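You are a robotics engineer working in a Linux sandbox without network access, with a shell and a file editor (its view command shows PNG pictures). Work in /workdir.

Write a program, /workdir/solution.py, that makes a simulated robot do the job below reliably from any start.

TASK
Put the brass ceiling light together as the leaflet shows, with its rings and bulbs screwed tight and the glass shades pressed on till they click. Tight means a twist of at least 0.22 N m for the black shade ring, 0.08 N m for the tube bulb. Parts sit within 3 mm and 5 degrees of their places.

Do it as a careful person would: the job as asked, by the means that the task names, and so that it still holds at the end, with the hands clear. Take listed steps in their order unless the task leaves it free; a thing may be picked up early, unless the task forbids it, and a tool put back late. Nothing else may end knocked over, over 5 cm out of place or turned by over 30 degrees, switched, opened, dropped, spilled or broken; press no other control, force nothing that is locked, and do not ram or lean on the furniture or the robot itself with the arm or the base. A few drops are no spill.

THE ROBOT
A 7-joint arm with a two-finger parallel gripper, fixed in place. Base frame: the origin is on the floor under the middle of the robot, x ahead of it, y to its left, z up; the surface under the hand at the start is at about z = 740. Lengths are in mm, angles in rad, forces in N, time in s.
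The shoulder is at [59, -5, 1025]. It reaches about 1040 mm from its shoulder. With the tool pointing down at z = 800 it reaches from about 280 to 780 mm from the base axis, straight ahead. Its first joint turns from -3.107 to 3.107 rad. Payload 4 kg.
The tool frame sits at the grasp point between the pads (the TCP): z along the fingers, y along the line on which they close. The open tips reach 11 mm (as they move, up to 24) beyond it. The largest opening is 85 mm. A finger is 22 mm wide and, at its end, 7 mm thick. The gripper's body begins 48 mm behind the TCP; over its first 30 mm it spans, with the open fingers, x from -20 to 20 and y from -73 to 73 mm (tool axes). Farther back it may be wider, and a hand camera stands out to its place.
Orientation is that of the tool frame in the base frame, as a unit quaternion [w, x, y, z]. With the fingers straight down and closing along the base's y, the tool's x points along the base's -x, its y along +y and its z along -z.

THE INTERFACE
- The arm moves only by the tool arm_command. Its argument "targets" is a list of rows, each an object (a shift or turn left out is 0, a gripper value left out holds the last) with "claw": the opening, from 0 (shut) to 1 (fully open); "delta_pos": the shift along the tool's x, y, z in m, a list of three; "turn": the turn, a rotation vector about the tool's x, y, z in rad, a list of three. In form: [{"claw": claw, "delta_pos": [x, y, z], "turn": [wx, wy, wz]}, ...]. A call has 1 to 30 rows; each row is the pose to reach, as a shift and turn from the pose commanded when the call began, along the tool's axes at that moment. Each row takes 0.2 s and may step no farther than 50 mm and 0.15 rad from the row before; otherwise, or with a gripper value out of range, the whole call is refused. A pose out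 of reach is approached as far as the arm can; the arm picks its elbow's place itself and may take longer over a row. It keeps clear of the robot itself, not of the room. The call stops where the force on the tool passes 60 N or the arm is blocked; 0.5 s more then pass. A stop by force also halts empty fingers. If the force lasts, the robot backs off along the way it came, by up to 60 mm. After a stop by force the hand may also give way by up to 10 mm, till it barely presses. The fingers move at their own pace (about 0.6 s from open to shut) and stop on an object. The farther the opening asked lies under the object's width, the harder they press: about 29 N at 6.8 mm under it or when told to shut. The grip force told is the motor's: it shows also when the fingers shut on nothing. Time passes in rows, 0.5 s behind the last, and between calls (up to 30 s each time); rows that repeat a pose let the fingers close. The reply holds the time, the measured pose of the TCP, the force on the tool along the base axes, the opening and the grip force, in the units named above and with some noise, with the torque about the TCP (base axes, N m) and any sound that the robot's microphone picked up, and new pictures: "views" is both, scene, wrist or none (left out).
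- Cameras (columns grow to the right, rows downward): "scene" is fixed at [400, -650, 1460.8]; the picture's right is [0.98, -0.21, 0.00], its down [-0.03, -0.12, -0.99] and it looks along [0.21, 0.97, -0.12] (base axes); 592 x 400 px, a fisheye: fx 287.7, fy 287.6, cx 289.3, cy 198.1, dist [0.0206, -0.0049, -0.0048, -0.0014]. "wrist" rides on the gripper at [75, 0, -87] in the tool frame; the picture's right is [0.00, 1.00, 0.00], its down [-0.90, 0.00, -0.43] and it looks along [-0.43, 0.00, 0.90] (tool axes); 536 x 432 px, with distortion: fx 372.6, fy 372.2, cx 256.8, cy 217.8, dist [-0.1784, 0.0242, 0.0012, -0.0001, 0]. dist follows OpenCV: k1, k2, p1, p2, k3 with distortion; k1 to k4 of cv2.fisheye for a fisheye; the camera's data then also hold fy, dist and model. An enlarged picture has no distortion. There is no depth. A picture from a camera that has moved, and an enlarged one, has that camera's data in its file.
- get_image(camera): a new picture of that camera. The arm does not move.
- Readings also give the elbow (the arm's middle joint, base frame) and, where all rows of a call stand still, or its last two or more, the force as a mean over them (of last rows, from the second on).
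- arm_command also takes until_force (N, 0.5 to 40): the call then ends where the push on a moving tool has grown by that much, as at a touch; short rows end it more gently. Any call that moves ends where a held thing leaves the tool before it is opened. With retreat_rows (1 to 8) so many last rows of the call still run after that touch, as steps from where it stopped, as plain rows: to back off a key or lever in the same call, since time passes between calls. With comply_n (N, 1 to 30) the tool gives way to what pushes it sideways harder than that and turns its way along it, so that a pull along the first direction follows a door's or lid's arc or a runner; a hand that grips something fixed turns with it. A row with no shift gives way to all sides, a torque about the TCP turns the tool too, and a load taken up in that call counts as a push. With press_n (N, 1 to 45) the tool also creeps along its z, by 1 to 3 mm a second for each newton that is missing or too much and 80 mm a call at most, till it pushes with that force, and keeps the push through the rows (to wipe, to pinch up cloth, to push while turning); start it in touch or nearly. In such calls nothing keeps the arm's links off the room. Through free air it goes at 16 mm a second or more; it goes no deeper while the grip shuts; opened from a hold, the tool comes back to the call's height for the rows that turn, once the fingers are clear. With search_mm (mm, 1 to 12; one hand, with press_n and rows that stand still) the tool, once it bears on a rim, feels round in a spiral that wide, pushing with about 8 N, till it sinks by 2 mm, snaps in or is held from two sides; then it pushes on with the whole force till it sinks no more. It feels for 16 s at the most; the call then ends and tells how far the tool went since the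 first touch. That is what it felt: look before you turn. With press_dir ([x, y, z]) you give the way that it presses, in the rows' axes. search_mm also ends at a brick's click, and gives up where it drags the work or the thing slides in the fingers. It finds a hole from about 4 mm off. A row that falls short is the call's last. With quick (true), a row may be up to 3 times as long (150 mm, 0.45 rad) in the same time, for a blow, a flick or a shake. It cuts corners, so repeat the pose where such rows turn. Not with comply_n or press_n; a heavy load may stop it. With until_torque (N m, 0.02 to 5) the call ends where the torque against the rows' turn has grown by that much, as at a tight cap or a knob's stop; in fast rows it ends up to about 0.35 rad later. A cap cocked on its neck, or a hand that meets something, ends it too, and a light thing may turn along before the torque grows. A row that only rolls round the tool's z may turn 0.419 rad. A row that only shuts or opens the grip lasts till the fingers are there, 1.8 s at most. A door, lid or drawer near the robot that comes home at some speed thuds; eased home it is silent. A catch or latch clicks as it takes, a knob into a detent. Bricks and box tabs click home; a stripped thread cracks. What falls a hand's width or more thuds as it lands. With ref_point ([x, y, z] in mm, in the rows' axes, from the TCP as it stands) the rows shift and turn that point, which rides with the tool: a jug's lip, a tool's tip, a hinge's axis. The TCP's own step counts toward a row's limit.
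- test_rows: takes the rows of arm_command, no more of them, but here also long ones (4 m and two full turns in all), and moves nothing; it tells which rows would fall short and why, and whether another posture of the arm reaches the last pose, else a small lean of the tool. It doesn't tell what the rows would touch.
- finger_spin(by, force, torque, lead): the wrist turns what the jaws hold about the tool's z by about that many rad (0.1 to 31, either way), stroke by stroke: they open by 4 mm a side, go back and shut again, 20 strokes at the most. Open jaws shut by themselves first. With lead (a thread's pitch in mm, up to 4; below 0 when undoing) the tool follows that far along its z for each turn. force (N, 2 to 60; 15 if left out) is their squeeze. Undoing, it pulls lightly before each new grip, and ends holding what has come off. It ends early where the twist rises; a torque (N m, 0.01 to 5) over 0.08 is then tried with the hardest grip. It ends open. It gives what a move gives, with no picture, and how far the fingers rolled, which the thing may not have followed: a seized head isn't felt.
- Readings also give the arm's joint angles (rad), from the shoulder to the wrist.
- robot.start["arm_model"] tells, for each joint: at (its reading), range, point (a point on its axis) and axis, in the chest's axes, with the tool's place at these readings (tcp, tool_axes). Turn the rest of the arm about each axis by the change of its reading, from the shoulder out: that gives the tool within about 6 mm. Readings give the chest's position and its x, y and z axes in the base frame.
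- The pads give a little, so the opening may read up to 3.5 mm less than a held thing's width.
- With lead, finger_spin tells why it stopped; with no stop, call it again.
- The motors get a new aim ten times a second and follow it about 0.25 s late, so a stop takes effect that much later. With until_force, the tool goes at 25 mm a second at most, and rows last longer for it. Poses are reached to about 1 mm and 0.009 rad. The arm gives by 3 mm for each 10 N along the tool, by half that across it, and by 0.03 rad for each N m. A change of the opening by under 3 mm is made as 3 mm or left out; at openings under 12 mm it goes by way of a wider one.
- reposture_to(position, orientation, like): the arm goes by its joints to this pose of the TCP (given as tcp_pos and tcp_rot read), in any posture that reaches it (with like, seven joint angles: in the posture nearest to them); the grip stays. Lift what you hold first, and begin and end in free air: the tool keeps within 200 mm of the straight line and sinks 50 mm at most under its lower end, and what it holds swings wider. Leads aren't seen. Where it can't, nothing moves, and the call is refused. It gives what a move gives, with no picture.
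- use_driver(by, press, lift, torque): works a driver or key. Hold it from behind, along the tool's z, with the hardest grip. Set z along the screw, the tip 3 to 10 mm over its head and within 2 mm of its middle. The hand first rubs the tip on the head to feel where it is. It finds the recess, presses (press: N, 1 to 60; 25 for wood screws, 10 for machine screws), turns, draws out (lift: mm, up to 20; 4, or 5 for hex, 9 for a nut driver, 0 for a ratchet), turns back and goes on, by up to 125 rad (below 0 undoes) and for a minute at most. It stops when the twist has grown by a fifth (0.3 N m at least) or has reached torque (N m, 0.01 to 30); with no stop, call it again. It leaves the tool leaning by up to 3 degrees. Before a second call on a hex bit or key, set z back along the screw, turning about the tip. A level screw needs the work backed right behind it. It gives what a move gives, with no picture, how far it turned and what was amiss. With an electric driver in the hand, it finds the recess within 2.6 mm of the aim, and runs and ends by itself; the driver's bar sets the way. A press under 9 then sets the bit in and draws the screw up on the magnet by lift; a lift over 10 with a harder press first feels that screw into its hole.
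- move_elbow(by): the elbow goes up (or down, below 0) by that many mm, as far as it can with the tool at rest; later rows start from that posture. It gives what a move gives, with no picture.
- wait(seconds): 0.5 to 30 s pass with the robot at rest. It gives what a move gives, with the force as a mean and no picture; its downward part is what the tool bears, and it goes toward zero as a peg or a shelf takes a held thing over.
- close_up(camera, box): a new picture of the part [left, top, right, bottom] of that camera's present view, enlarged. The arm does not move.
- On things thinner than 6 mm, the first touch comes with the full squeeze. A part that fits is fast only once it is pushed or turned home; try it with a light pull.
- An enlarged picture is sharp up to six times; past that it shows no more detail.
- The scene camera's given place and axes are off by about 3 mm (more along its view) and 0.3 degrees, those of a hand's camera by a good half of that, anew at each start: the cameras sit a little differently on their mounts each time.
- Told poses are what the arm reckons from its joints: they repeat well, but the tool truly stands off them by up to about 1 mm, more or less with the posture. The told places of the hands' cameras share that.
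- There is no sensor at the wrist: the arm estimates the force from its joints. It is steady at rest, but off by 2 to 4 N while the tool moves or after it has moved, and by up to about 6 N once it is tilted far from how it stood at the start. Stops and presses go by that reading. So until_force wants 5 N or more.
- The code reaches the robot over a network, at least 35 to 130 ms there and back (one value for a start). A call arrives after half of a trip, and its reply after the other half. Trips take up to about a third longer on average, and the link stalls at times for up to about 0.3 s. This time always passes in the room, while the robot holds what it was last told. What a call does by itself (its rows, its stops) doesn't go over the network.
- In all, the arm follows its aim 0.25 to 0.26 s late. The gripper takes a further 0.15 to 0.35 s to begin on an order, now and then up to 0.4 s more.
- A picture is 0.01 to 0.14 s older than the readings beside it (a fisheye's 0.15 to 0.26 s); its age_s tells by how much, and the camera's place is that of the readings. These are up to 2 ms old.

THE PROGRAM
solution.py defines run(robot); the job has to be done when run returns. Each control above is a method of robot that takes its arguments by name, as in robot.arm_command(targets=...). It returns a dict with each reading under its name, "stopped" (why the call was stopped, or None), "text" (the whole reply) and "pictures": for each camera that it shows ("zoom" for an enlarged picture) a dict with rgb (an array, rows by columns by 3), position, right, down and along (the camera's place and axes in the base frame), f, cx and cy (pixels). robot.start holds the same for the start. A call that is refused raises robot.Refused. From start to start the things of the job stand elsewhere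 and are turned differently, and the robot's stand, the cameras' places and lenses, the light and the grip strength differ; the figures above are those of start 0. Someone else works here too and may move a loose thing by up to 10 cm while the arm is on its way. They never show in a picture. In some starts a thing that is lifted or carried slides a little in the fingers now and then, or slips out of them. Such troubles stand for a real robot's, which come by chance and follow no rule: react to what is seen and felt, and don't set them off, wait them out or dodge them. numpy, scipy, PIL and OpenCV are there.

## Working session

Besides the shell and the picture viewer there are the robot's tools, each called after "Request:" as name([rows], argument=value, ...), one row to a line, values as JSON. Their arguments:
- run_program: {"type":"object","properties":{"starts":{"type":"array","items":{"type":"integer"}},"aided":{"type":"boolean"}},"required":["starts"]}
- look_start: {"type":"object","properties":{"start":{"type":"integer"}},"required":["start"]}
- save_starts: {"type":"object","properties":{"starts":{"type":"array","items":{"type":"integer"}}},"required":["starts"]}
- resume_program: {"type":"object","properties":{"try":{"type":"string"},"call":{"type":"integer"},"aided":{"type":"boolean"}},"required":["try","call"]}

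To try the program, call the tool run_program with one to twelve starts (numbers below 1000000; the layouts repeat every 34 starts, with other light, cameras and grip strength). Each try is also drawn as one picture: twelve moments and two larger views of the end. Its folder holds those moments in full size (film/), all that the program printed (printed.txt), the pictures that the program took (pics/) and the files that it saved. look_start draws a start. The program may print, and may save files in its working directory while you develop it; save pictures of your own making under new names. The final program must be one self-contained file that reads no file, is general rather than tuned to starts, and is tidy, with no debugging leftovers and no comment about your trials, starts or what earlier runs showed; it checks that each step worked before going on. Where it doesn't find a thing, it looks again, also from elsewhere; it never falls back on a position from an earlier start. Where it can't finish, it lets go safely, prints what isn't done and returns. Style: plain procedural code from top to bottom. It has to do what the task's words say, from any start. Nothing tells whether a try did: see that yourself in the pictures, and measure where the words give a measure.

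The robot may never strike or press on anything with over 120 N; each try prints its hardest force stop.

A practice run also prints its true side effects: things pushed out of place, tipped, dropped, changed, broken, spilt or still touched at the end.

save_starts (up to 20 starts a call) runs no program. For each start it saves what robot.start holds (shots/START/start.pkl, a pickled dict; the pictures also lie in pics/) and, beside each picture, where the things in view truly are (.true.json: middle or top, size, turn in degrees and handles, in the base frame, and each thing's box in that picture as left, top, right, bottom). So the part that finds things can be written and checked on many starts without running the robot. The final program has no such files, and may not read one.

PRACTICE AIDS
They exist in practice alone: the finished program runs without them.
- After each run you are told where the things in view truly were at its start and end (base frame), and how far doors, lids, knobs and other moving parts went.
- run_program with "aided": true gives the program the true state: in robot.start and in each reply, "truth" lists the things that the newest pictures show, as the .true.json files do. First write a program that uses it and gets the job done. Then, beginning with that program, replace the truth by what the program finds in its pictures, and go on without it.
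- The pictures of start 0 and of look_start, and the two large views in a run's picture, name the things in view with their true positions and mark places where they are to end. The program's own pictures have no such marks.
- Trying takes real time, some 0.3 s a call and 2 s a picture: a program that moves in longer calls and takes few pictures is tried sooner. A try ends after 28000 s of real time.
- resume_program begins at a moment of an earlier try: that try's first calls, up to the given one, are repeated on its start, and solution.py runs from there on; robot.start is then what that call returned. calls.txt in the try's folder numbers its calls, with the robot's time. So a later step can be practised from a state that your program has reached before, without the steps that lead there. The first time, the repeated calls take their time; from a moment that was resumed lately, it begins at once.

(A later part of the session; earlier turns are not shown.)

```bash
cd /workdir && cat src/f_plan.py src/z_main.py
```

```text
# ---------------------------------------------------------------- planning grasps and placings

def in_tool(thing, p, rot):
    """A thing as it sits in the hand at this pose, midway between the pads."""
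    return {**thing, "c": rot.T @ (thing["c"] - p) * (1, 0, 1), "a": rot.T @ thing["a"]}


def top_grasps(thing):
    """Grasps of a flat part, as (part with its axis as it will be mounted, p, rot, cost).

    One that lies on its head is best taken at a low angle, so that it can be turned over.
    """
    kind, upturned = thing["kind"], thing["a"][2] < 0
    face = -thing["a"] if upturned else thing["a"]
    costs = {degrees: abs(degrees) / 10 + 14 * upturned for degrees in range(-40, 41, 8)}
    costs.update({58: 5.8} if upturned else {})
    lean, base = turn_onto(UP, face), thing["c"] - (LENGTH[kind] / 2 - 1.5) * face
    for yaw, degrees in itertools.product(np.arange(24) * math.pi / 12, costs):
        pitch, side = math.radians(degrees), math.copysign(1, degrees)
        square = lean @ rot_z(outward(thing["c"]) + yaw) @ DOWN_TOOL
        rot = square @ rot_y(pitch)
        corner = base - side * (11 - 14 * abs(math.sin(pitch))) * square[:, 0]
        rise = max(state["table"] - corner[2] + abs(rot[2, 1]) * (RADIUS[kind] + 15), 0)
        p = corner + rise * UP - rot @ (-11 * side, 0, tip_reach(2 * RADIUS[kind]))
        yield thing, p, rot, costs[degrees] + rise ** 2


def standing_grasps(thing):
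    """Grasps of a standing shade, each by its slope and its depth under the rim.

    One that stands on its head is best taken from the side, so that it can be turned over or laid flat.
    """
    holds = [(0, 18), (15, 19), (30, 21), (45, 26), (60, 36)]
    if thing["a"][2] < 0:
        holds += [(70, 53), (80, 54), (90, 48), (90, 60), (90, 72)]
    for yaw, (slope, depth), side in itertools.product(np.arange(24) * math.pi / 12, holds, (1, -1)):
        rot = rot_z(outward(thing["c"]) + yaw) @ DOWN_TOOL @ rot_y(side * math.radians(slope))
        cost = slope / 90 + 4 * (thing["a"][2] < 0 and slope < 45)
        yield thing, thing["c"] + (LENGTH["shade"] / 2 - depth) * UP, rot, cost


def side_grasps(thing, opening):
    """Grasps across a lying tube; the slope is the angle between the fingers and its axis."""
    kind = thing["kind"]
    width = 2 * RADIUS[kind]
    ends = (1, -1) if kind == "shade" and not thing.get("known way up") else (1,)
    slopes = range(50, 91, 10) if kind == "shade" else range(40, 131, 10)
    for end, slope, roll, flip in itertools.product(ends, slopes, range(-24, 25, 4), (1, -1)):
        axis = end * thing["a"]
        below = spin(axis, math.radians(roll)) @ -UP
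        z = below * math.sin(math.radians(slope)) - axis * math.cos(math.radians(slope))
        y = flip * np.cross(axis, below)
        rot = np.stack([np.cross(y, z), y, z], 1)
        room = [(RADIUS[kind] - 1.5 - 11 * abs(rot[2, 0]) - (w / 2 + 7) * abs(rot[2, 1])) / -rot[2, 2]
                + tip_reach(width) - tip_reach(w) for w in (width, opening)]
        overlap = min(*room, 16.0)
        stations = {11.0: 0.0, 24.0: 0.8, -2.0: 1.2} if kind == "bulb" else {max(6.0, 126 - 2 * slope): 0.0}
        for station, extra in stations.items() if overlap > 2.5 else []:
            p = thing["c"] + station * axis - z * (tip_reach(width) - overlap)
            yield {**thing, "a": axis}, p, rot, extra + abs(slope - 70) / 40 + abs(roll) / 12 + 4 / overlap


def holding_level(down):
    """Tool axes, for a full circle of headings, that point this way in the hand straight down."""
    return rot_z(np.arange(36) * math.pi / 18) @ turn_onto(DOWN_TOOL @ down, -UP) @ DOWN_TOOL


def plan_placing(held, solids):
    """The best free socket for a part that is held like this; None if there is none.

    The middle socket is preferred, as its neighbours would later be in the way.
    """
    kind, rots, plans = held["kind"], holding_level(-held["a"]), []
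    for index in free_sockets(kind):
        over, rest = [on_socket(index, kind, height[kind])["c"] - rots @ held["c"] for height in (PASS, REST)]
        path = [over, (over + rest) / 2, rest - 4 * UP, rest - 60 * rots[..., 2]]
        best = choose(path, rots, hand_balls(GRIP_WIDTH[kind] + 18), solids)
        if best:
            plans.append({"index": index, "p": over[best[0]], "rot": rots[best[0]], "q": best[1],
                          "price": best[2] - 2 * (index == 1)})
    return min(plans, key=lambda plan: plan["price"], default=None)


def failed_grasps(thing):
    """The tool axes with which taking a part from this place has gone wrong before."""
    return [rot for centre, rot in state["failed"] if np.linalg.norm(centre - thing["c"]) < 25]


def plan_grasp(thing, detour, lift=LIFT):
    """The best free grasp of a part, or None. It is "direct" if the part can be put on from it."""
    detour = 0.0 if thing.get("stray") else detour
    width, solids, plans, placings = 2 * RADIUS[thing["kind"]], obstacles(thing), [], {}
    for spare, shift, extra in ((20, 0, 0), (12, 0, 0.6), (12, 4.5, 2), (12, -4.5, 2), (5, 0, 3),
                                (12, 7.5, 5), (12, -7.5, 5)):
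        if plans and min(plan["price"] for plan in plans) < extra + 3:
            break
        parts, places, rots, costs = zip(*(
            top_grasps(thing) if thing["kind"] in FLAT
            else side_grasps(thing, width + spare) if lying(thing) else standing_grasps(thing)))
        onward = []
        for part, p, rot in zip(parts, places, rots):
            held = in_tool(part, p, rot)
            key = (*np.round(held["a"], 2), round(held["c"] @ held["a"] / 6))
            if key not in placings:
                placings[key] = detour and plan_placing(held, solids)
            onward.append(min(placings[key]["price"], detour) if placings[key] else detour)
        rots = np.array(rots)
        places = places + shift * rots[..., 1]
        path = [places - back * rots[..., 2] for back in (APPROACH, 60, 40, 25, 12, 0)]
        costs = extra + np.add(costs, onward) - 0.15 * (rots * state["rot"]).sum((1, 2))
        costs += sum(0.5 + 3 * ((rots * rot).sum((1, 2)) > 2.2) for rot in failed_grasps(thing))
        best = choose([*path, places + lift * UP], rots, hand_balls(width + spare), solids, costs)
        if best:
            k = best[0]
            plans.append({"thing": thing, "part": parts[k], "p": places[k], "rot": rots[k], "q": best[1],
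                          "opening": width + spare, "lift": lift, "price": best[2],
                          "direct": onward[k] < detour})
    return min(plans, key=lambda plan: plan["price"], default=None)


def rack_gap(thing, shift=0.0):
    """The gap between a part and the rack, were that shifted so."""
    rack = state["furniture"].get("rack")
    return gap_around({**thing, "c": thing["c"] - shift}, [rack]) if rack else math.inf


def plan_sliding(thing):
    """A grasp of the rack and a short slide that takes it off a part; None if there is none."""
    rack = state["furniture"]["rack"]
    solids = [one for one in obstacles() if one is not rack]
    outline = np.array([(x, y, 14) for x in np.linspace(-1, 1, 19) for y in np.linspace(-1, 1, 7)])
    outline = rack["c"] + (outline * (*RACK_HALF, 1)) @ rack["axes"].T
    least = min(distance(outline, solids).min() - 1, 5.0)
    shifts = [size * heading(k * math.pi / 8) for size in (12, 18, 24, 30, 35) for k in range(16)]
    shifts = [shift for shift in shifts if np.linalg.norm(state["rack shift"] + shift) < RACK_LEEWAY
              and distance(outline + np.linspace(shift / 3, shift, 3)[:, None], solids).min() > least]
    shift = max(shifts, key=lambda shift: min(rack_gap(thing, shift), 25) - np.linalg.norm(shift) / 9,
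                default=None)
    if shift is None or rack_gap(thing, shift) < rack_gap(thing) + 6:
        return None
    grasps = list(itertools.product(range(-75, 76, 25), (0, math.pi), np.radians(range(-30, 31, 15))))
    rots = np.array([rack["axes"] @ rot_z(flip) @ DOWN_TOOL @ rot_y(pitch) for _, flip, pitch in grasps])
    tips = rack["c"] + np.array([(station, 0, 11) for station, _, _ in grasps]) @ rack["axes"].T
    places, opening = tips - tip_reach(2 * RACK_HALF[1]) * rots[..., 2], 2 * RACK_HALF[1] + 14
    path = [places - back * rots[..., 2] + slid for back, slid in
            ((APPROACH, 0), (40, 0), (15, 0), (0, 0), (0, shift), (25, shift), (60, shift))]
    best = choose(path, rots, hand_balls(opening), solids, np.abs(grasps) @ (0.01, 0, 1))
    return best and {"p": places[best[0]], "rot": rots[best[0]], "q": best[1], "opening": opening,
                     "shift": shift}


def free_spots():
    """Points on the bare table top, the roomiest first, with the room around each."""
    grid = ground_grid(state["bar"]["c"], 420, 0, 10)
    maps, _ = plan_view(state["overview"], grid, ["wood"])
    wood = cv2.morphologyEx((maps["wood"] > 0.5).astype(np.uint8), cv2.MORPH_CLOSE, np.ones((8, 8)))
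    room = np.minimum(10 * ndimage.distance_transform_edt(np.pad(wood, 1))[1:-1, 1:-1],
                      distance(grid + 8 * UP, obstacles() + state["shunned"]))
    x, y, _ = np.moveaxis(grid - state["arm"]["shoulder"], -1, 0)
    worth = np.minimum(room, 90) - np.maximum(np.abs(np.hypot(x, y) - 550) - 70, 0) / 3
    worth -= 100 * np.maximum(np.arctan2(y, x) - MAST_SIDE + 0.4, 0)
    order = np.argsort(-worth[::2, ::2], axis=None)[:25]
    return grid[::2, ::2].reshape(-1, 3)[order], worth[::2, ::2].reshape(-1)[order]


# ---------------------------------------------------------------- the job

def mount_three(robot, kind):
    """Mount all three parts of a kind. Returns what went wrong, or None."""
    setbacks = 0
    for _ in range(30):
        if not free_sockets(kind):
            return None
        index = None
        if state["stale"]:
            setbacks += 1
            if setbacks > 10 or not survey(robot, wide=setbacks % 3 == 0):
                break
            check_bar(robot)
            index = find_fallen(robot, kind)
            if index is None and kind == "gallery":
                find_stray(robot)
        if index is None and not state["held"]:
            take_part(robot, kind)
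        if state["held"]:
            if state["held"]["kind"] != kind:
                break
            index = put_on(robot)
            if index is None:
                state["stale"] = True
                lay_down(robot)
        if index is not None and not fasten(robot, index, kind):
            return f"a {kind} is on its socket but not fast"
    return f"no further {kind} could be found, taken or put on" if free_sockets(kind) else None


def assemble(robot):
    """Do the leaflet's steps in their order. Returns what went wrong, or None."""
    move(robot, state["p"] + max(state["table"] + 360 - state["p"][2], 0) * UP)
    if not survey(robot):
        return "the light bar was not found"
    calibrate(robot)
    for kind in ORDER:
        trouble = mount_three(robot, kind)
        if trouble:
            return trouble
    return None


def run(robot):
    state.clear()
    state.update(table=740.0, camera=np.zeros(6), wood=None, bar=None, furniture={}, overview=[],
                 loose=[], stacks=[{}, {}, {}], held=None, stale=False, clicked=None,
                 shunned=[], failed=[])
    state["rack shift"] = np.zeros(3)
    note(robot.start)
    read_arm_model(robot.start)
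    try:
        trouble = assemble(robot)
    except robot.Refused as refusal:
        trouble = f"the robot refused a move ({refusal})"
    if state["held"]:
        lay_down(robot)
    if trouble:
        missing = [f"{len(free_sockets(kind))} x {kind}" for kind in ORDER if free_sockets(kind)]
        print(f"Not done: {trouble}. Still to mount: {', '.join(missing) or 'nothing'}.")
    else:
        print("The ceiling light is put together.")
```

```bash
cd /workdir && cat src/g_handle.py
```

```text
# ---------------------------------------------------------------- handling the parts

def let_go(robot, width):
    """Open the fingers from a thing this wide and draw them back."""
    state["held"] = None
    set_jaws(robot, width + 18)
    move(robot, state["p"] - 60 * state["rot"][:, 2])


def go_before(robot, plan):
    """Go to where a grasp's approach begins, with the fingers opened for it."""
    set_jaws(robot, plan["opening"])
    return go(robot, plan["p"] - APPROACH * plan["rot"][:, 2], plan["rot"], plan["q"])


def grip(robot, plan, width):
    """Approach and shut the fingers. True if they hold something of this width; else back off."""
    if not go_before(robot, plan):
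        return False
    before = state["p"]
    touched = move(robot, plan["p"], plan["rot"], step=5, until_force=8)["stopped"]
    if np.linalg.norm(state["p"] - plan["p"]) < 4:
        if touched:
            move(robot, state["p"] + 1.5 * UP)
        set_jaws(robot, 0)
        if abs(state["width"] - width) < 3.5:
            return True
        set_jaws(robot, plan["opening"])
    move(robot, before)
    return False


def barely_held():
    """True if the fingers have closed further on the held part: it has slid out to their tips."""
    return state["width"] < state["gripped at"] - 2


def lift(robot, plan):
    """Grip a part and raise it. True if it is in the hand; one that sticks or slides is put back."""
    width = GRIP_WIDTH[plan["part"]["kind"]]
    if not grip(robot, plan, width):
        return False
    state.update({"held": in_tool(plan["part"], state["p"], state["rot"]),
                  "gripped at": state["width"], "clicked": None})
    place = state["p"]
    stopped = move(robot, place + plan["lift"] * UP, step=5, until_force=12)["stopped"]
    if state["held"] and (stopped or barely_held()):
        move(robot, place, step=3, until_force=12 if stopped else 7)
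        let_go(robot, width)
    return bool(state["held"])


def pick(robot, plan, detour):
    """Take a part off the table after a near look at it. Returns the plan it used, or None."""
    thing = plan["thing"]
    if not go_before(robot, plan):
        return None
    view = look(robot)
    if not remeasure(view, thing):
        return None
    fit_rack(view, 4)
    for other in state["loose"]:
        if 0 < np.linalg.norm(other["c"] - thing["c"]) < 130:
            remeasure(view, other)
    plan = plan_grasp(thing, detour)
    if not plan or not lift(robot, plan):
        return None
    state["loose"] = [other for other in state["loose"] if other is not thing]
    return plan


def resting_pose(held):
    """The way in the hand that points down as a part is set down, and its centre's height then.

    An upturned gallery, held at a low angle, is stood on its rim so that it tips onto its base.
    """
    kind, axis = held["kind"], held["a"]
    if kind == "gallery" and 0 < axis[2] < 0.65:
        return rot_y(math.radians(52)) @ UP, RADIUS[kind] + 1
    if kind in FLAT or (kind == "shade" and abs(axis[2]) > 0.8):
        return axis * np.sign(axis[2]), LENGTH[kind] / 2
    return np.cross(axis, (0, 1, 0)) * np.sign(axis[0]), RADIUS[kind]


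def lay_down(robot):
    """Put the held part on a spot that is seen to be bare, turned so that it is easy to take up."""
    for attempt in range(4):
        view = state["held"] and inspect(robot, free_spots()[0][0], 430)
        held = state["held"]
        if not held:
            return
        known = [part_solid(thing) for thing in state["loose"]]
        state["loose"] += [thing for thing in merge_parts(spot_parts(view) if view else [])
                           if distance(thing["c"], known) > 0]
        down, height = resting_pose(held)
        spots, worth = free_spots()
        rots = np.tile(holding_level(down), (len(spots), 1, 1))
        centres = np.repeat(spots, 36, 0) + height * UP
        places = centres - rots @ held["c"]
        balls = np.vstack([hand_balls(GRIP_WIDTH[held["kind"]] + 18), part_balls(held)])
        cost = 2 * (rots @ held["a"] * unit(centres * (1, 1, 0))).sum(-1) - np.repeat(worth, 36) / 10
        best = choose([places + LIFT * UP, places + 30 * UP, places], rots, balls, obstacles(), cost)
        place, centre = (places[best[0]], centres[best[0]]) if best else (None, spots[0])
        if best and go(robot, place + LIFT * UP, rots[best[0]], best[1]) and state["held"]:
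            move(robot, place - 10 * UP, step=4, until_force=7)
            early = 40 if attempt or barely_held() else 10     # it may hang lower than it was gripped
            if state["held"] and -8 < state["p"][2] - place[2] < early:
                laid = {**held, "c": centre, "a": rots[best[0]] @ held["a"], "score": 4.0, "laid": True}
                state["loose"].append(laid)
                state["stale"] |= held["kind"] == "gallery"
                let_go(robot, GRIP_WIDTH[held["kind"]])
                return
            move(robot, place + LIFT * UP, step=16)
        state["shunned"].append(solid(centre, np.eye(3), (60, 60)))


def slide_rack(robot, thing):
    """Slide the bulb rack a little way off a part that lies too close to it. True if it did."""
    plan = plan_sliding(thing)
    if not plan or not grip(robot, plan, 2 * RACK_HALF[1]):
        return False
    before = state["p"]
    move(robot, before + plan["shift"], step=3, until_force=10)
    shift = (state["p"] - before) * (1, 1, 0)
    state["furniture"]["rack"]["c"] += shift
    state["rack shift"] += shift
    let_go(robot, 2 * RACK_HALF[1] - 4)
    return True


def take_part(robot, kind):
    """Work towards holding a part of this kind: take it, or clear the way for it."""
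    parts = sorted([thing for thing in state["loose"] if thing["kind"] == kind],
                   key=lambda thing: len(failed_grasps(thing)) / 2 - thing["score"])[:len(free_sockets(kind))]
    detour = DETOUR * (2 if any(thing.get("laid") for thing in parts) else 1)
    plans = list(filter(None, [plan_grasp(thing, detour) for thing in parts]))
    if all(plan["price"] > TIGHT_PRICE for plan in plans):
        if any(rack_gap(thing) < 18 and thing["c"][2] < state["table"] + 32 and slide_rack(robot, thing)
               for thing in parts):
            return
    if parts and not plans:
        detour = 0.0
        near = [thing for thing in state["loose"] if thing["kind"] != kind
                and distance(part_balls(thing)[:, :3], list(map(part_solid, parts))).min() < 55]
        plans = list(filter(None, [plan_grasp(thing, detour) for thing in near]))
    best = min(plans, key=lambda plan: plan["price"], default=None)
    used = best and pick(robot, best, detour)
    if not used:
        state["stale"] = True
        state["failed"] += [(best["thing"]["c"], best["rot"])] if best else []
    elif not used["direct"]:
        lay_down(robot)


def put_on(robot):
    """Lower the held part onto a free socket and let go. Returns the socket's index, or None."""
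    held = state["held"]
    kind, plan = held["kind"], plan_placing(held, obstacles())
    if not plan or not go(robot, plan["p"], plan["rot"], plan["q"]) or not state["held"]:
        return None
    if kind in ("bulb", "shade") and barely_held():
        return None
    index, rot, hanging = plan["index"], plan["rot"], state["force"][2]
    rest = plan["p"] - (PASS[kind] - REST[kind]) * UP
    for number, (along, across) in enumerate(PROBES):
        aim = rest + along * np.cross(rot[:, 1], UP) + across * rot[:, 1]
        move(robot, np.r_[aim[:2], state["p"][2]], rot)
        move(robot, aim - 12 * UP, rot, step=3, until_force=7)
        if not state["held"]:
            break
        underside = REST[kind] + state["p"][2] - rest[2]
        LOG('underside', kind, round(underside, 1), (along, across))
        entered = REST[kind] - 7 < underside < ENTERED[kind][number > 3]
        if not entered:
            move(robot, state["p"] + 4 * UP, rot)
        if state["held"] and (entered or state["force"][2] < hanging - 5.5):    # or caught by the thread
            state["stacks"][index][kind] = REST[kind]
            let_go(robot, GRIP_WIDTH[kind])
            return index
        if not REST[kind] < underside < SOCKET_TOP + 16:
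            break
    move(robot, np.r_[state["p"][:2], plan["p"][2]], rot, step=5, until_force=12)
    return None


def reach_around(robot, index, kind, height, turn):
    """Bring the open fingers down around a part on its socket, till the TCP is at this height.

    Returns the way back as a place and a turn, or None if they didn't get there.
    """
    target = socket(index)["c"] + (height - SOCKET_TOP) * UP
    turns = np.arange(12) * math.pi / 6
    level = rot_z(outward(target) + turns) @ DOWN_TOOL
    high, low = leaned(level, target, [0, 5, 7, 9]), leaned(level, target, [0, 0, 1.5, 3])
    tops = target - 65 * high[..., 2]
    opening = min(2 * RADIUS[kind] + 24, FULL_OPEN)
    cost = np.add.outer([0, 0.5, 1.5, 3], np.abs(np.sin(turns - turn))).ravel()
    best = choose([tops, 0 * tops + target], [high, low], hand_balls(opening), obstacles(), cost)
    if not best:
        return None
    top, tilt = tops[best[0]], high[best[0]] @ low[best[0]].T
    set_jaws(robot, opening)
    if not go(robot, top, high[best[0]], best[1]):
        return None
    move(robot, target, low[best[0]], step=5, until_force=8)
    if state["p"][2] > target[2] + 5:
        move(robot, top, high[best[0]])
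        return None
    return top, tilt


def screw(robot, index, kind, attempt):
    """Turn a ring or a bulb till it is tight. True if the twist rose to what was asked."""
    underside = state["stacks"][index][kind]
    height = underside + (tip_reach(GRIP_WIDTH[kind]) + 1.5 if kind == "ring" else 60)
    way_back = reach_around(robot, index, kind, height, attempt * math.pi / 2)
    if not way_back:
        return False
    for _ in range(4):
        stopped = note(robot.finger_spin(by=31, **THREAD[kind]))["stopped"]
        if stopped or state["width"] < GRIP_WIDTH[kind] - 5:
            break
    set_jaws(robot, 2 * RADIUS[kind] + 24)
    move(robot, way_back[0], way_back[1] @ state["rot"], step=15)
    state["stacks"][index][kind] = SEAT[kind]
    return "torque asked for" in (stopped or "")


def press(robot, index, kind, attempt):
    """Grip a part from above and push it home: a shade till it clicks. True if it was pushed."""
    underside = state["stacks"][index][kind]
    height = underside + (LENGTH[kind] - 22 if kind == "shade" else tip_reach(GRIP_WIDTH[kind]) + 1.5)
    way_back = reach_around(robot, index, kind, height, attempt * math.pi / 2)
    if not way_back:
        return False
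    set_jaws(robot, 0)
    gripped = abs(state["width"] - GRIP_WIDTH[kind]) < 3.5
    if gripped:
        for force in (15, 25, 32, 38) if kind == "shade" else (10, 10):
            note(robot.arm_command(targets=[{}] * 8, press_n=force))
            if state["clicked"] and force > 15:
                break
        note(robot.arm_command(targets=[{}] * 8, press_n=2))
    set_jaws(robot, FULL_OPEN)
    move(robot, way_back[0], way_back[1] @ state["rot"], step=15)
    state["stacks"][index][kind] = SEAT[kind]
    return gripped


def measure_seat(robot, index, kind):
    """How high a part's underside is on its socket, from a slanting look; None if it isn't there."""
    parts = state["stacks"][index]
    for slant in (0.6, 0.4, 0.75):
        view = inspect(robot, on_socket(index, kind, parts[kind])["c"], 230 + LENGTH[kind], slant=slant)
        believed = parts.pop(kind)
        if view and (fit_bar(view, 4) or spot_bar(view, state["bar"]["c"])):
            part = on_socket(index, kind, believed + 4)
            [seen], strength = fit_edges([view], [part], [(UP, None, 16)], stack(index))
            LOG('seat', kind, round(believed + 4 + seen["c"][2] - part["c"][2], 1), round(float(strength), 2), round(float(colour_match(view, seen)), 2))
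            if strength > 0.4 and (kind == "gallery" or colour_match(view, seen) > 0.25):
                parts[kind] = believed + 4 + seen["c"][2] - part["c"][2]
                return parts[kind]
        parts[kind] = believed
    del parts[kind]
    return None


def find_fallen(robot, kind):
    """The free socket that a lost part has fallen onto, or None. Flat parts are also felt for."""
    place = state.pop("lost at", None)
    for index in free_sockets(kind):
        if place is None or np.linalg.norm((place - socket(index)["c"])[:2]) > 110:
            continue
        state["stacks"][index][kind] = REST[kind]
        if measure_seat(robot, index, kind) is not None:
            state["stacks"][index][kind] = REST[kind]
            if kind in ("bulb", "shade") or press(robot, index, kind, 0):
                return index
            del state["stacks"][index][kind]
    return None


def take_off(robot, index):
    """Lift a shade that won't click off its socket: it is the wrong way up. True if it came off."""
    del state["stacks"][index]["shade"]
    thing = {**on_socket(index, "shade", SEAT["shade"]), "a": -UP, "known way up": True}
    state["loose"].append(thing)
    plan = plan_grasp(thing, DETOUR, PASS["shade"] - SEAT["shade"])
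    lifted = plan and lift(robot, plan)
    state["loose"].pop()
    if not lifted:
        state["stacks"][index]["shade"] = SEAT["shade"]
    elif not plan["direct"]:
        lay_down(robot)
    return lifted


def fasten(robot, index, kind):
    """Drive a part that was put on home, and check it. False if it stays on but loose."""
    for attempt in range(4):
        driven = (kind == "gallery" and not attempt
                  or (screw if kind in THREAD else press)(robot, index, kind, attempt))
        underside = measure_seat(robot, index, kind)
        if underside is None:
            state["stale"] = True
            return True
        check_bar(robot)
        if driven and underside < SEAT[kind] + 3.5:
            state["stacks"][index][kind] = SEAT[kind]
            if kind != "shade" or state["clicked"]:
                return True
            if state["clicked"] is None and take_off(robot, index):     # False: it clicked, but popped out
                return True
    return False
```

```bash
cd /workdir && cat tmp/main_drop2.py; cat src/dbgw.py; cat lg.sh; cat tmp/sum.sh; cat dev.py
```

```text
# ---------------------------------------------------------------- the job

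def mount_three(robot, kind):
    """Mount all three parts of a kind. Returns what went wrong, or None."""
    setbacks = 0
    for _ in range(40):
        if not free_sockets(kind):
            return None
        index = None
        if state["stale"]:
            setbacks += 1
            if setbacks > 14 or not survey(robot, wide=setbacks % 3 == 0):
                break
            check_bar(robot)
            index = find_fallen(robot, kind)
            if index is None and kind == "gallery":
                find_stray(robot)
        if index is None and not state["held"]:
            take_part(robot, kind)
        if state["held"]:
            if state["held"]["kind"] != kind:
                break
            index = put_on(robot)
            if index is None:
                state["stale"] = True
                lay_down(robot)
        if index is not None and not fasten(robot, index, kind):
            return f"a {kind} is on its socket but not fast"
    return f"no further {kind} could be found, taken or put on" if free_sockets(kind) else None


def assemble(robot):
    """Do the leaflet's steps in their order. Returns what went wrong, or None."""
    move(robot, state["p"] + max(state["table"] + 360 - state["p"][2], 0) * UP)
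    if not survey(robot):
        return "the light bar was not found"
    calibrate(robot)
    for kind in ORDER:
        trouble = mount_three(robot, kind)
        if trouble:
            return trouble
    return None


def run(robot):
    state.clear()
    state.update(table=740.0, camera=np.zeros(6), wood=None, bar=None, furniture={}, overview=[],
                 loose=[], stacks=[{}, {}, {}], held=None, stale=False, clicked=None,
                 shunned=[], failed=[])
    state["rack shift"] = np.zeros(3)
    note(robot.start)
    read_arm_model(robot.start)
    try:
        trouble = assemble(robot)
    except robot.Refused as refusal:
        trouble = f"the robot refused a move ({refusal})"
    if state["held"]:
        lay_down(robot)
    if trouble:
        missing = [f"{len(free_sockets(kind))} x {kind}" for kind in ORDER if free_sockets(kind)]
        print(f"Not done: {trouble}. Still to mount: {', '.join(missing) or 'nothing'}.")
    else:
        print("The ceiling light is put together.")


_put_on = put_on
_drops = set()
def put_on(robot):
    left = len(free_sockets("gallery"))
    if left in _drops or left == 3 and False:
        return _put_on(robot)
    _drops.add(left)
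    rng = np.random.default_rng(int(abs(robot.start["pictures"]["wrist"]["rgb"].astype(int).sum())) + left)
    plan = plan_placing(state["held"], obstacles())
    off = rng.uniform(8, 60) * heading(rng.uniform(0, 6.28)) + rng.uniform(0, 40) * UP
    if go(robot, plan["p"] + off, plan["rot"], plan["q"]):
        set_jaws(robot, 80)
    state.update({"held": None, "stale": True, "lost at": state["p"]})
    LOG('DROP', plan["index"], off)
    return None


def assemble(robot):
    move(robot, state["p"] + max(state["table"] + 360 - state["p"][2], 0) * UP)
    survey(robot)
    calibrate(robot)
    trouble = mount_three(robot, "gallery")
    inspect(robot, socket(1)["c"], 300, None, 0.6)
    return trouble


# ======== dev wrapper
import pickle as _pk, time as _time
_log = open('log.txt', 'w')
def LOG(*a):
    print(*a, file=_log, flush=True)
np.set_printoptions(precision=2, suppress=True, linewidth=200)
_SKIP = ('t','tcp_pos','tcp_rot','contact_force','moment','grip_width','grasp_force','joint angles','elbow','chest position','chest axes',"joints allow a turn about the tool's z of", 'stopped')
class _Robot:
    def __init__(self, robot):
        self.r = robot; self.start = robot.start; self.Refused = robot.Refused; self.n = 0; self.shots = []
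    def __getattr__(self, name):
        import sys
        def call(**kw):
            import traceback; depth = len(traceback.extract_stack())
            who = '/'.join(f.f_code.co_name for f in [sys._getframe(k) for k in range(1, 6) if depth > k][::-1] if f.f_code.co_name not in ('<genexpr>', 'follow', 'reposture', 'run', '_run', 'drive', '<module>'))
            try:
                r = getattr(self.r, name)(**kw)
            except self.r.Refused as e:
                self.n += 1
                LOG(f'{self.n:4d} {who} REFUSED {name} {str(e)[:20]} {np.array(kw.get("position",0))} {np.array(kw.get("like",0))} from {state["q"]}'); raise
            self.n += 1
            if 't' not in r or 'tcp_pos' not in r:
                LOG(f'{self.n:4d} {who} {name} {r["text"][:200]!r}'); return r
            ex = [l[:160] for l in r['text'].split('\n') if l.split(':')[0] not in _SKIP and not l.startswith(('picture', 'wrist', 'truth'))]
            opts = {k: v for k, v in kw.items() if k not in ('targets', 'position', 'orientation', 'like', 'press_dir')}
            LOG(f"{self.n:4d} {who} t={r['t']:.0f} p={r['tcp_pos']} F={r['contact_force']} w={r['grip_width']} {'' if name != 'reposture_to' else 'R' if np.abs(np.array(r['joint angles']) - kw['like']).max() < 0.5 else 'OTHER POSTURE ' + str(np.array(r['joint angles'])) + str(np.array(kw['like']))} {opts or ''} {'STOP ' + r['stopped'][:90] if r['stopped'] else ''} {ex or ''}")
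            if 'wrist' in r.get('pictures', {}):
                pic = dict(r['pictures']['wrist']); pic['rgb'] = cv2.imencode('.png', pic['rgb'])[1]
                rec = {k: v for k, v in r.items() if k not in ('pictures', 'text')}
                rec.update(pic=pic, n=self.n, who=who, state={k: (v if k != 'overview' else len(v)) for k, v in state.items()})
                with open('shots.pkl', 'ab') as f: _pk.dump(rec, f)
            return r
        return call
_run = run
def run(robot):
    t0 = _time.process_time()
    _run(_Robot(robot))
    LOG('cpu', _time.process_time() - t0)
#!/bin/bash
# usage: lg.sh run from to [all]
f=runs/$1/log.txt
awk -v a=${2:-0} -v b=${3:-99999} '{n=$1+0; if(n>0) cur=n; if(cur>=a && cur<=b) print}' $f | { if [ -n "$4" ]; then cat; else grep -v -E "survey/|find_bar|inspect/go|calibrate/|go_before/set_jaws|put_on/move t=.*w=[0-9.]+ *$|screw|^ *[0-9]+ (go/)?travel t=.*w=[0-9.]+ *$|^ *[0-9]+  t=.*w=[0-9.]+ *$"; fi; } | sed -E "s/(assemble|mount_three|take_part|fasten)\///g; s/\{'views': 'wrist'\}//; s/\{'until_force': ([0-9]+)\}/uf\1/; s/array//g; s/'kind': //g; s/\['mean force[^]]*\]'\]//; s/STOP stopped in row ([0-9]+): the force on the tool changed.*/TOUCH r\1/; s/ +/ /g" | cut -c1-${W:-190}
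#!/bin/bash
# usage: sum.sh 027
for d in /workdir/runs/$1_start*; do f=$d/log.txt
echo "$(basename $d) torque=$(grep -c 'torque asked for' $f) snap=$(grep -c 'snap' $f) pop=$(grep -c 'pop' $f) heard=[$(grep -o "heard: [a-z ,]*" $f | grep -v snap | sort | uniq -c | tr -s ' ' | tr '\n' ';')] left=$(grep -c 'left the tool' $f) refused=$(grep -c REFUSED $f) surveys=$(grep -c 'survey/set_jaws' $f) takeoff=$(grep -c 'take_off/lift/grip/set_jaws' $f) laydown=$(grep -c 'lay_down/let_go/set_jaws' $f) probes=$(grep underside $f | grep -vc '(0, 0)') $(grep cpu $f)"
done
import json,pickle,sys,glob,re,time
sys.path.insert(0,'tmp')
src=''.join(open(f).read() for f in sorted(glob.glob('src/[a-z]_*.py')))
LOG=lambda *a:None
exec(compile(src,'all_src','exec'))
np.set_printoptions(precision=2,suppress=True,linewidth=160)
def init(start):
    state['held']=None; note(start); read_arm_model(start); state.update(table=740.,camera=np.zeros(6),wood=None)
def shot(s):
    d=pickle.load(open(f'shots/{s}/start.pkl','rb')); init(d); v=make_view(d); v['rgb']=d['pictures']['wrist']['rgb']; return v
MR=np.array([[0,-.9029,-.4299],[1,0,0],[0,-.4299,.9029]])
def pic(path,width=85):
    c=json.load(open(path+'.json'))
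    for k in('position','right','down','along'): c[k]=np.array(c[k],float)
    c['rgb']=cv2.imread(path+'.png')[:,:,::-1].copy()
    A=np.stack([c['right'],c['down'],c['along']],1); state['rot']=Rotation.from_matrix(A@MR.T).as_matrix(); state['p']=c['position']-state['rot']@[75.8,0,-87]; state['width']=width
    v=make_view({'pictures':{'wrist':c}}); v['rgb']=c['rgb']; return v
def overlay(v,things,sc=1,covers=(),mask=None,dim=True):
    im=v['rgb'][:,:,::-1].copy()
    if dim: im[(v['open'] if mask is None else mask)<.5,2]+=40
    im=cv2.resize(im,None,fx=sc,fy=sc,interpolation=cv2.INTER_CUBIC)
    for t in things:
        P,_=visible_edges(v,t if isinstance(t,list) else [t],covers)
        if len(P):
            for u,w in (project(v,P)+.5)*sc-.5: cv2.circle(im,(round(u),round(w)),0 if sc<2 else 1,(255,0,255),-1)
    return im
def tile(ims,cols,out='tmp/a.png'):
    ims=list(ims)
    while len(ims)%cols: ims.append(ims[0]*0)
    cv2.imwrite(out,np.vstack([np.hstack(ims[i:i+cols]) for i in range(0,len(ims),cols)]))
def records(run):
    out=[]
    with open(f'runs/{run}/shots.pkl','rb') as f:
        while True:
            try: out.append(pickle.load(f))
            except EOFError: return out
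def rview(rec,keep=False):
    if not keep: state.clear(); state.update(rec['state'])
    note({**rec,'text':''}); pic=dict(rec['pic']); pic['rgb']=cv2.imdecode(pic['rgb'],1)
    v=make_view({'pictures':{'wrist':pic}}); v['rgb']=pic['rgb']; v['truth']=rec.get('truth',[]); v['n']=rec['n']; v['who']=rec['who']; return v
NAMES={'brass shade gallery':'gallery','black shade ring':'ring','tube bulb':'bulb','green glass shade':'shade','brass light bar':'bar','bulb rack':'rack','ceiling light leaflet':'leaflet'}
def truths(views):
    T={}
    for v in views:
        for t in v['truth']: T[(t['name'],tuple(t['centre']))]={**t,'kind':NAMES.get(t['name'],t['name']),'c':np.array(t['centre'],float)}
    return list(T.values())
```

```bash
cd /workdir && W=170 ./lg.sh 033_start42 0 9999 | grep -n -E "DROP|seat|stray|underside|press|STOP|TOUCH" | head -50
```

```text
16:DROP 1 [ 6.82 -20.26 4.84]
20: 77 find_fallen/measure_seat/inspect/look t=176 p=[597.5, -150.2, 936.3] F=[-1.1, 0.8, 0.2] w=85.3 
21:seat gallery 30.7 0.36 -0.21
23: 79 find_fallen/measure_seat/inspect/look t=177 p=[599.4, -150.7, 937.0] F=[-1.0, 0.3, 0.4] w=85.3 
24:seat gallery 30.9 0.37 -0.2
26: 81 find_fallen/measure_seat/inspect/look t=179 p=[599.4, -150.7, 937.1] F=[-1.5, 0.7, 0.6] w=85.3 
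27:seat gallery 30.5 0.37 -0.2
29: 83 find_fallen/measure_seat/inspect/look t=181 p=[600.4, -32.3, 937.0] F=[-0.4, 1.2, -1.1] w=85.3 
30:seat gallery 31.2 0.31 -0.21
32: 85 find_fallen/measure_seat/inspect/look t=183 p=[599.6, -32.7, 937.0] F=[-0.5, 1.5, -1.0] w=85.3 
33:seat gallery 30.9 0.31 -0.21
35: 87 find_fallen/measure_seat/inspect/look t=184 p=[599.5, -32.7, 937.0] F=[-0.5, 1.5, -0.9] w=85.3 
36:seat gallery 31.0 0.31 -0.21
38: 89 find_stray/inspect/look t=190 p=[587.9, -100.4, 937.2] F=[-0.3, 1.2, -0.2] w=85.3 
40: 91 find_stray/inspect/look t=196 p=[577.1, -93.5, 937.8] F=[0.5, 0.5, 0.1] w=85.3 
42: 93 find_stray/inspect/look t=203 p=[590.0, -88.2, 936.8] F=[0.6, 0.9, -0.8] w=85.3 
43:stray [584.82 -94.2 773.03] 3 {'gallery', 'c': ([608.36, -94.36, 771.09]), 'a': ([ 0.01, 0. , -1. ])} 0.5542171
53: 106 put_on/put_on/move t=235 p=[585.3, -31.7, 801.3] F=[-0.4, -0.3, -1.1] w=56.7 uf7 TOUCH r24
54:underside gallery 40.5 (0, 0)
58: 110 measure_seat/inspect/look t=240 p=[540.1, -18.9, 929.5] F=[-0.5, -0.7, 0.8] w=75.2 
59:seat gallery 41.5 0.65 -0.05
72:DROP 0 [-48.73 2.15 20.53]
76: 153 find_fallen/measure_seat/inspect/look t=340 p=[598.7, -150.6, 935.7] F=[-0.7, 1.3, -1.0] w=85.3 
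77:seat gallery 57.1 0.42 -0.25
78: 154 find_fallen/press/reach_around/set_jaws t=342 p=[598.7, -150.6, 935.7] F=[-0.7, 1.3, -1.0] w=82.3 
80: 156 find_fallen/press/reach_around/move t=346 p=[584.5, -146.7, 801.3] F=[-0.5, 0.5, 0.7] w=82.3 uf8 
81: 157 find_fallen/press/set_jaws t=347 p=[585.3, -145.7, 804.0] F=[-1.2, 2.4, 2.9] w=26.9 
82: 158 find_fallen/press/set_jaws t=349 p=[584.8, -145.9, 801.9] F=[0.5, 0.8, -0.3] w=85.3 
83: 159 find_fallen/press/move t=350 p=[584.5, -147.1, 866.8] F=[-0.8, 0.2, -1.4] w=85.3 
85: 161 find_stray/inspect/look t=357 p=[588.3, -101.5, 937.0] F=[-0.6, -0.4, -0.8] w=85.3 
87: 163 find_stray/inspect/look t=363 p=[577.9, -92.8, 936.7] F=[0.1, 0.7, 0.1] w=85.3 
89: 165 find_stray/inspect/look t=369 p=[590.4, -88.0, 937.5] F=[0.2, 0.8, -2.0] w=85.3 
90:stray [585.45 -94.01 773.03] 3 {'gallery', 'c': ([607.94, -94.44, 771.44]), 'a': ([ 0. , -0.01, -1. ])} 0.57015514
100: 178 put_on/put_on/move t=401 p=[586.7, 84.0, 819.8] F=[-2.1, -0.3, -0.4] w=57.1 uf7 TOUCH r16
101:underside gallery 59.0 (0, 0)
105: 182 measure_seat/inspect/look t=406 p=[541.6, 86.6, 930.0] F=[0.2, 0.1, -0.1] w=73.9 
106:seat gallery 32.4 0.46 -0.08
118: 196 lay_down/move t=442 p=[526.2, 328.7, 759.8] F=[-0.3, -0.1, -0.2] w=57.5 uf7 TOUCH r23
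133: 258 lay_down/move t=580 p=[452.2, 143.9, 772.8] F=[1.1, 0.7, -2.6] w=56.7 uf7 TOUCH r23
148:DROP 0 [-2.27 45.06 38.33]
152: 328 find_fallen/measure_seat/inspect/look t=739 p=[599.4, -150.6, 936.3] F=[-0.2, 0.5, -0.8] w=85.3 
153:seat gallery 32.5 0.4 -0.2
154: 329 find_fallen/press/reach_around/set_jaws t=740 p=[599.5, -150.6, 936.4] F=[-0.2, 0.6, -0.7] w=81.9 
156: 331 find_fallen/press/reach_around/move t=745 p=[585.4, -146.8, 801.0] F=[-0.5, 1.1, -0.1] w=81.9 uf8 
157: 332 find_fallen/press/set_jaws t=747 p=[585.9, -145.5, 803.9] F=[0.2, 3.8, 2.7] w=26.9 
158: 333 find_fallen/press/set_jaws t=749 p=[585.8, -145.7, 803.8] F=[0.4, 1.4, -0.7] w=85.3 
159: 334 find_fallen/press/move t=750 p=[584.9, -147.5, 864.5] F=[-1.0, 0.7, -0.5] w=85.3 
161: 336 find_stray/inspect/look t=757 p=[588.5, -101.3, 937.2] F=[-0.3, 0.6, -0.1] w=85.3 
163: 338 find_stray/inspect/look t=763 p=[578.1, -92.6, 937.0] F=[-0.5, 1.9, -0.8] w=85.3 
165: 340 find_stray/inspect/look t=769 p=[591.2, -88.8, 937.4] F=[-0.3, -0.6, -0.9] w=85.3 
```

```bash
cd /workdir && grep -h "^seat gallery" runs/03[013]_start*/log.txt runs/02[78]_start*/log.txt | awk '{print $3, $4, $5}' | sort -k2 -n | awk '{printf "%s/%s/%s  ", $1,$2,$3; if (NR%8==0) print ""}'
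```

```text
31.3/0.28/-0.2  30.2/0.29/-0.2  30.5/0.29/-0.2  30.6/0.29/-0.2  30.9/0.29/-0.19  31.0/0.29/-0.19  20.9/0.3/-0.36  30.2/0.3/-0.2  
30.5/0.3/-0.2  30.5/0.3/-0.2  30.7/0.3/-0.19  30.7/0.3/-0.19  30.7/0.3/-0.19  30.9/0.3/-0.19  31.0/0.3/-0.19  31.0/0.3/-0.2  
31.1/0.3/-0.18  31.3/0.3/-0.19  31.4/0.3/-0.19  32.5/0.3/-0.19  33.9/0.3/-0.18  34.0/0.3/-0.18  30.6/0.31/-0.19  30.7/0.31/-0.19  
30.7/0.31/-0.19  30.9/0.31/-0.21  31.0/0.31/-0.19  31.0/0.31/-0.21  31.1/0.31/-0.2  31.2/0.31/-0.21  31.3/0.31/-0.17  31.4/0.31/-0.18  
31.5/0.31/-0.18  31.7/0.31/-0.17  32.3/0.31/-0.17  32.7/0.31/-0.17  31.3/0.32/-0.2  31.7/0.32/-0.05  31.8/0.32/-0.2  31.9/0.32/-0.17  
28.9/0.33/-0.2  30.2/0.33/-0.21  30.5/0.33/-0.19  31.1/0.33/-0.2  31.4/0.33/-0.2  31.5/0.33/-0.18  31.5/0.33/-0.19  31.6/0.33/-0.2  
31.8/0.33/-0.19  32.0/0.33/-0.19  32.1/0.33/-0.12  32.4/0.33/-0.18  32.4/0.33/-0.19  33.5/0.33/-0.19  35.1/0.33/-0.19  38.4/0.33/-0.13  
43.5/0.33/-0.12  44.0/0.33/-0.11  30.4/0.34/-0.19  30.4/0.34/-0.2  30.7/0.34/-0.2  30.9/0.34/-0.21  31.4/0.34/-0.19  31.7/0.34/-0.21  
32.2/0.34/-0.19  32.6/0.34/-0.21  32.7/0.34/-0.19  33.5/0.34/-0.18  37.8/0.34/-0.1  38.1/0.34/-0.11  38.8/0.34/-0.1  44.3/0.34/-0.11  
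44.3/0.34/-0.12  45.2/0.34/-0.14  45.4/0.34/-0.12  45.6/0.34/-0.12  29.9/0.35/-0.19  30.1/0.35/-0.19  30.4/0.35/-0.2  30.7/0.35/-0.2  
30.8/0.35/-0.2  31.2/0.35/-0.19  31.2/0.35/-0.21  31.3/0.35/-0.2  31.4/0.35/-0.19  31.9/0.35/-0.19  32.2/0.35/-0.18  32.2/0.35/-0.19  
32.6/0.35/-0.2  32.8/0.35/-0.19  32.9/0.35/-0.19  40.3/0.35/-0.13  45.3/0.35/-0.12  29.7/0.36/-0.2  30.2/0.36/-0.19  30.7/0.36/-0.21  
31.1/0.36/-0.2  31.3/0.36/-0.2  31.6/0.36/-0.2  31.8/0.36/-0.2  32.1/0.36/-0.2  32.2/0.36/-0.19  32.2/0.36/-0.2  33.5/0.36/-0.19  
38.6/0.36/-0.14  38.9/0.36/-0.1  40.4/0.36/-0.21  29.5/0.37/-0.21  30.5/0.37/-0.2  30.9/0.37/-0.2  31.3/0.37/-0.2  31.8/0.37/-0.19  
38.6/0.37/-0.1  40.4/0.37/-0.21  40.8/0.37/-0.03  42.0/0.37/-0.13  43.6/0.37/-0.29  43.6/0.37/-0.3  31.9/0.38/-0.19  38.0/0.38/-0.2  
39.0/0.38/0.04  31.0/0.39/-0.19  37.6/0.39/-0.01  38.5/0.39/-0.11  38.7/0.39/0.03  43.2/0.39/-0.12  43.5/0.39/-0.13  44.2/0.39/-0.12  
44.8/0.39/-0.12  45.1/0.39/-0.12  45.4/0.39/-0.28  45.7/0.39/-0.28  31.2/0.4/-0.2  31.6/0.4/-0.19  32.0/0.4/-0.19  32.5/0.4/-0.2  
32.9/0.4/-0.2  38.8/0.4/-0.1  43.8/0.4/-0.13  31.1/0.41/-0.2  43.4/0.41/-0.27  44.3/0.41/-0.28  31.0/0.42/-0.23  57.1/0.42/-0.25  
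36.8/0.44/-0.02  43.3/0.44/-0.04  43.5/0.44/-0.07  32.4/0.46/-0.08  35.3/0.47/-0.12  40.1/0.47/-0.13  37.5/0.49/-0.12  39.2/0.49/-0.09  
38.3/0.5/-0.07  39.6/0.5/-0.11  37.0/0.51/-0.12  40.3/0.51/-0.01  41.5/0.51/-0.06  37.3/0.52/-0.12  39.8/0.52/-0.11  36.8/0.53/-0.11  
37.6/0.53/-0.11  37.8/0.53/-0.1  39.9/0.53/-0.09  40.3/0.53/-0.1  41.1/0.53/-0.02  42.0/0.53/-0.08  42.5/0.53/-0.08  39.5/0.54/-0.01  
39.7/0.54/-0.1  40.2/0.54/0.04  40.4/0.54/-0.07  35.0/0.55/-0.12  36.5/0.55/-0.12  37.6/0.55/-0.08  37.8/0.55/-0.11  37.9/0.55/-0.11  
37.9/0.55/0.0  38.6/0.55/-0.09  39.9/0.55/-0.0  39.9/0.55/-0.11  40.9/0.55/-0.02  41.5/0.55/-0.01  34.4/0.56/-0.12  36.4/0.56/-0.13  
38.6/0.56/0.1  38.7/0.56/-0.07  38.8/0.56/-0.05  38.8/0.56/-0.11  38.8/0.56/0.03  39.3/0.56/-0.1  40.2/0.56/-0.12  40.5/0.56/0.06  
41.4/0.56/-0.05  36.0/0.57/-0.13  36.0/0.57/-0.14  36.8/0.57/-0.12  37.8/0.57/-0.12  37.9/0.57/-0.11  38.5/0.57/-0.02  38.6/0.57/-0.02  
39.1/0.57/-0.05  39.4/0.57/-0.04  39.7/0.57/-0.06  40.3/0.57/-0.06  40.7/0.57/-0.03  41.1/0.57/-0.05  41.2/0.57/-0.02  37.5/0.58/-0.03  
37.8/0.58/-0.05  38.0/0.58/-0.1  38.2/0.58/-0.0  39.6/0.58/-0.06  39.8/0.58/-0.07  40.0/0.58/-0.05  40.1/0.58/-0.06  40.3/0.58/-0.09  
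40.4/0.58/-0.04  40.4/0.58/0.05  40.9/0.58/-0.05  41.0/0.58/-0.0  41.8/0.58/-0.15  42.8/0.58/-0.0  35.8/0.59/0.02  36.6/0.59/-0.07  
36.7/0.59/-0.03  37.8/0.59/-0.05  38.3/0.59/0.02  38.9/0.59/0.0  39.0/0.59/-0.08  39.1/0.59/-0.12  39.2/0.59/-0.06  40.0/0.59/-0.07  
40.2/0.59/-0.02  40.2/0.59/-0.06  40.2/0.59/-0.07  40.5/0.59/-0.06  41.1/0.59/-0.07  41.3/0.59/-0.04  41.8/0.59/-0.06  36.1/0.6/-0.04  
36.5/0.6/-0.12  37.7/0.6/-0.06  37.8/0.6/0.03  38.1/0.6/-0.07  38.3/0.6/-0.05  39.0/0.6/0.01  39.4/0.6/-0.06  39.5/0.6/-0.04  
40.3/0.6/-0.11  40.3/0.6/0.09  40.6/0.6/-0.06  38.8/0.61/-0.04  39.7/0.61/-0.07  39.8/0.61/-0.01  40.0/0.61/-0.06  40.1/0.61/-0.05  
40.3/0.61/-0.03  40.9/0.61/-0.07  41.1/0.61/-0.03  41.2/0.61/-0.06  41.2/0.61/-0.07  41.7/0.61/-0.04  41.9/0.61/-0.05  41.9/0.61/-0.05  
37.3/0.62/-0.13  38.5/0.62/0.06  39.8/0.62/0.06  39.9/0.62/-0.06  41.0/0.62/-0.05  41.0/0.62/-0.05  41.0/0.62/-0.06  41.1/0.62/-0.05  
38.1/0.63/-0.01  38.4/0.63/-0.07  38.5/0.63/-0.09  38.5/0.63/0.01  39.0/0.63/-0.07  39.0/0.63/0.0  39.1/0.63/0.05  39.6/0.63/0.07  
40.2/0.63/-0.05  40.9/0.63/-0.04  41.0/0.63/-0.03  41.4/0.63/-0.04  41.4/0.63/-0.05  41.8/0.63/-0.03  35.6/0.64/0.02  37.3/0.64/-0.03  
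37.5/0.64/-0.05  37.6/0.64/0.02  38.2/0.64/-0.02  38.9/0.64/-0.06  39.8/0.64/-0.06  40.0/0.64/-0.04  40.9/0.64/-0.05  41.3/0.64/-0.05  
41.3/0.64/-0.06  41.8/0.64/-0.06  38.5/0.65/-0.05  39.3/0.65/0.05  39.4/0.65/0.01  40.4/0.65/-0.08  41.5/0.65/-0.05  41.5/0.65/-0.06  
41.8/0.65/0.04  39.0/0.66/-0.05  39.5/0.66/-0.04  37.6/0.67/-0.04  39.6/0.67/0.0  39.7/0.67/-0.07  41.2/0.67/-0.02  41.4/0.67/0.04  
41.1/0.68/-0.0  41.1/0.68/-0.03  41.2/0.68/0.0  40.3/0.69/-0.01  
```

```bash
cd /workdir && grep -h "^underside gallery" runs/03[013]_start*/log.txt runs/02[78]_start*/log.txt | awk '{print int($3+0.5)}' | sort -n | uniq -c | awk '{printf "%s:%s  ", $2, $1}'; echo; for f in runs/03[013]_start*/log.txt runs/02[78]_start*/log.txt; do grep -E "^(underside|seat) gallery" $f | awk -v f=$f '$1=="underside"{u=$3; n=0} $1=="seat"{ if (u>44 && n==0) print f, u, $3, $4; n=1}'; done
```

```text
40:80  41:82  42:1  44:1  45:1  49:1  59:1  60:1  67:1  74:1  76:1  
runs/033_start42/log.txt 59.0 32.4 0.46
runs/027_start61/log.txt 44.7 40.9 0.63
runs/027_start62/log.txt 48.6 36.8 0.53
runs/027_start64/log.txt 60.3 39.0 0.59
runs/028_start206/log.txt 44.4 39.3 0.56
runs/028_start219/log.txt 67.2 38.8 0.61
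```

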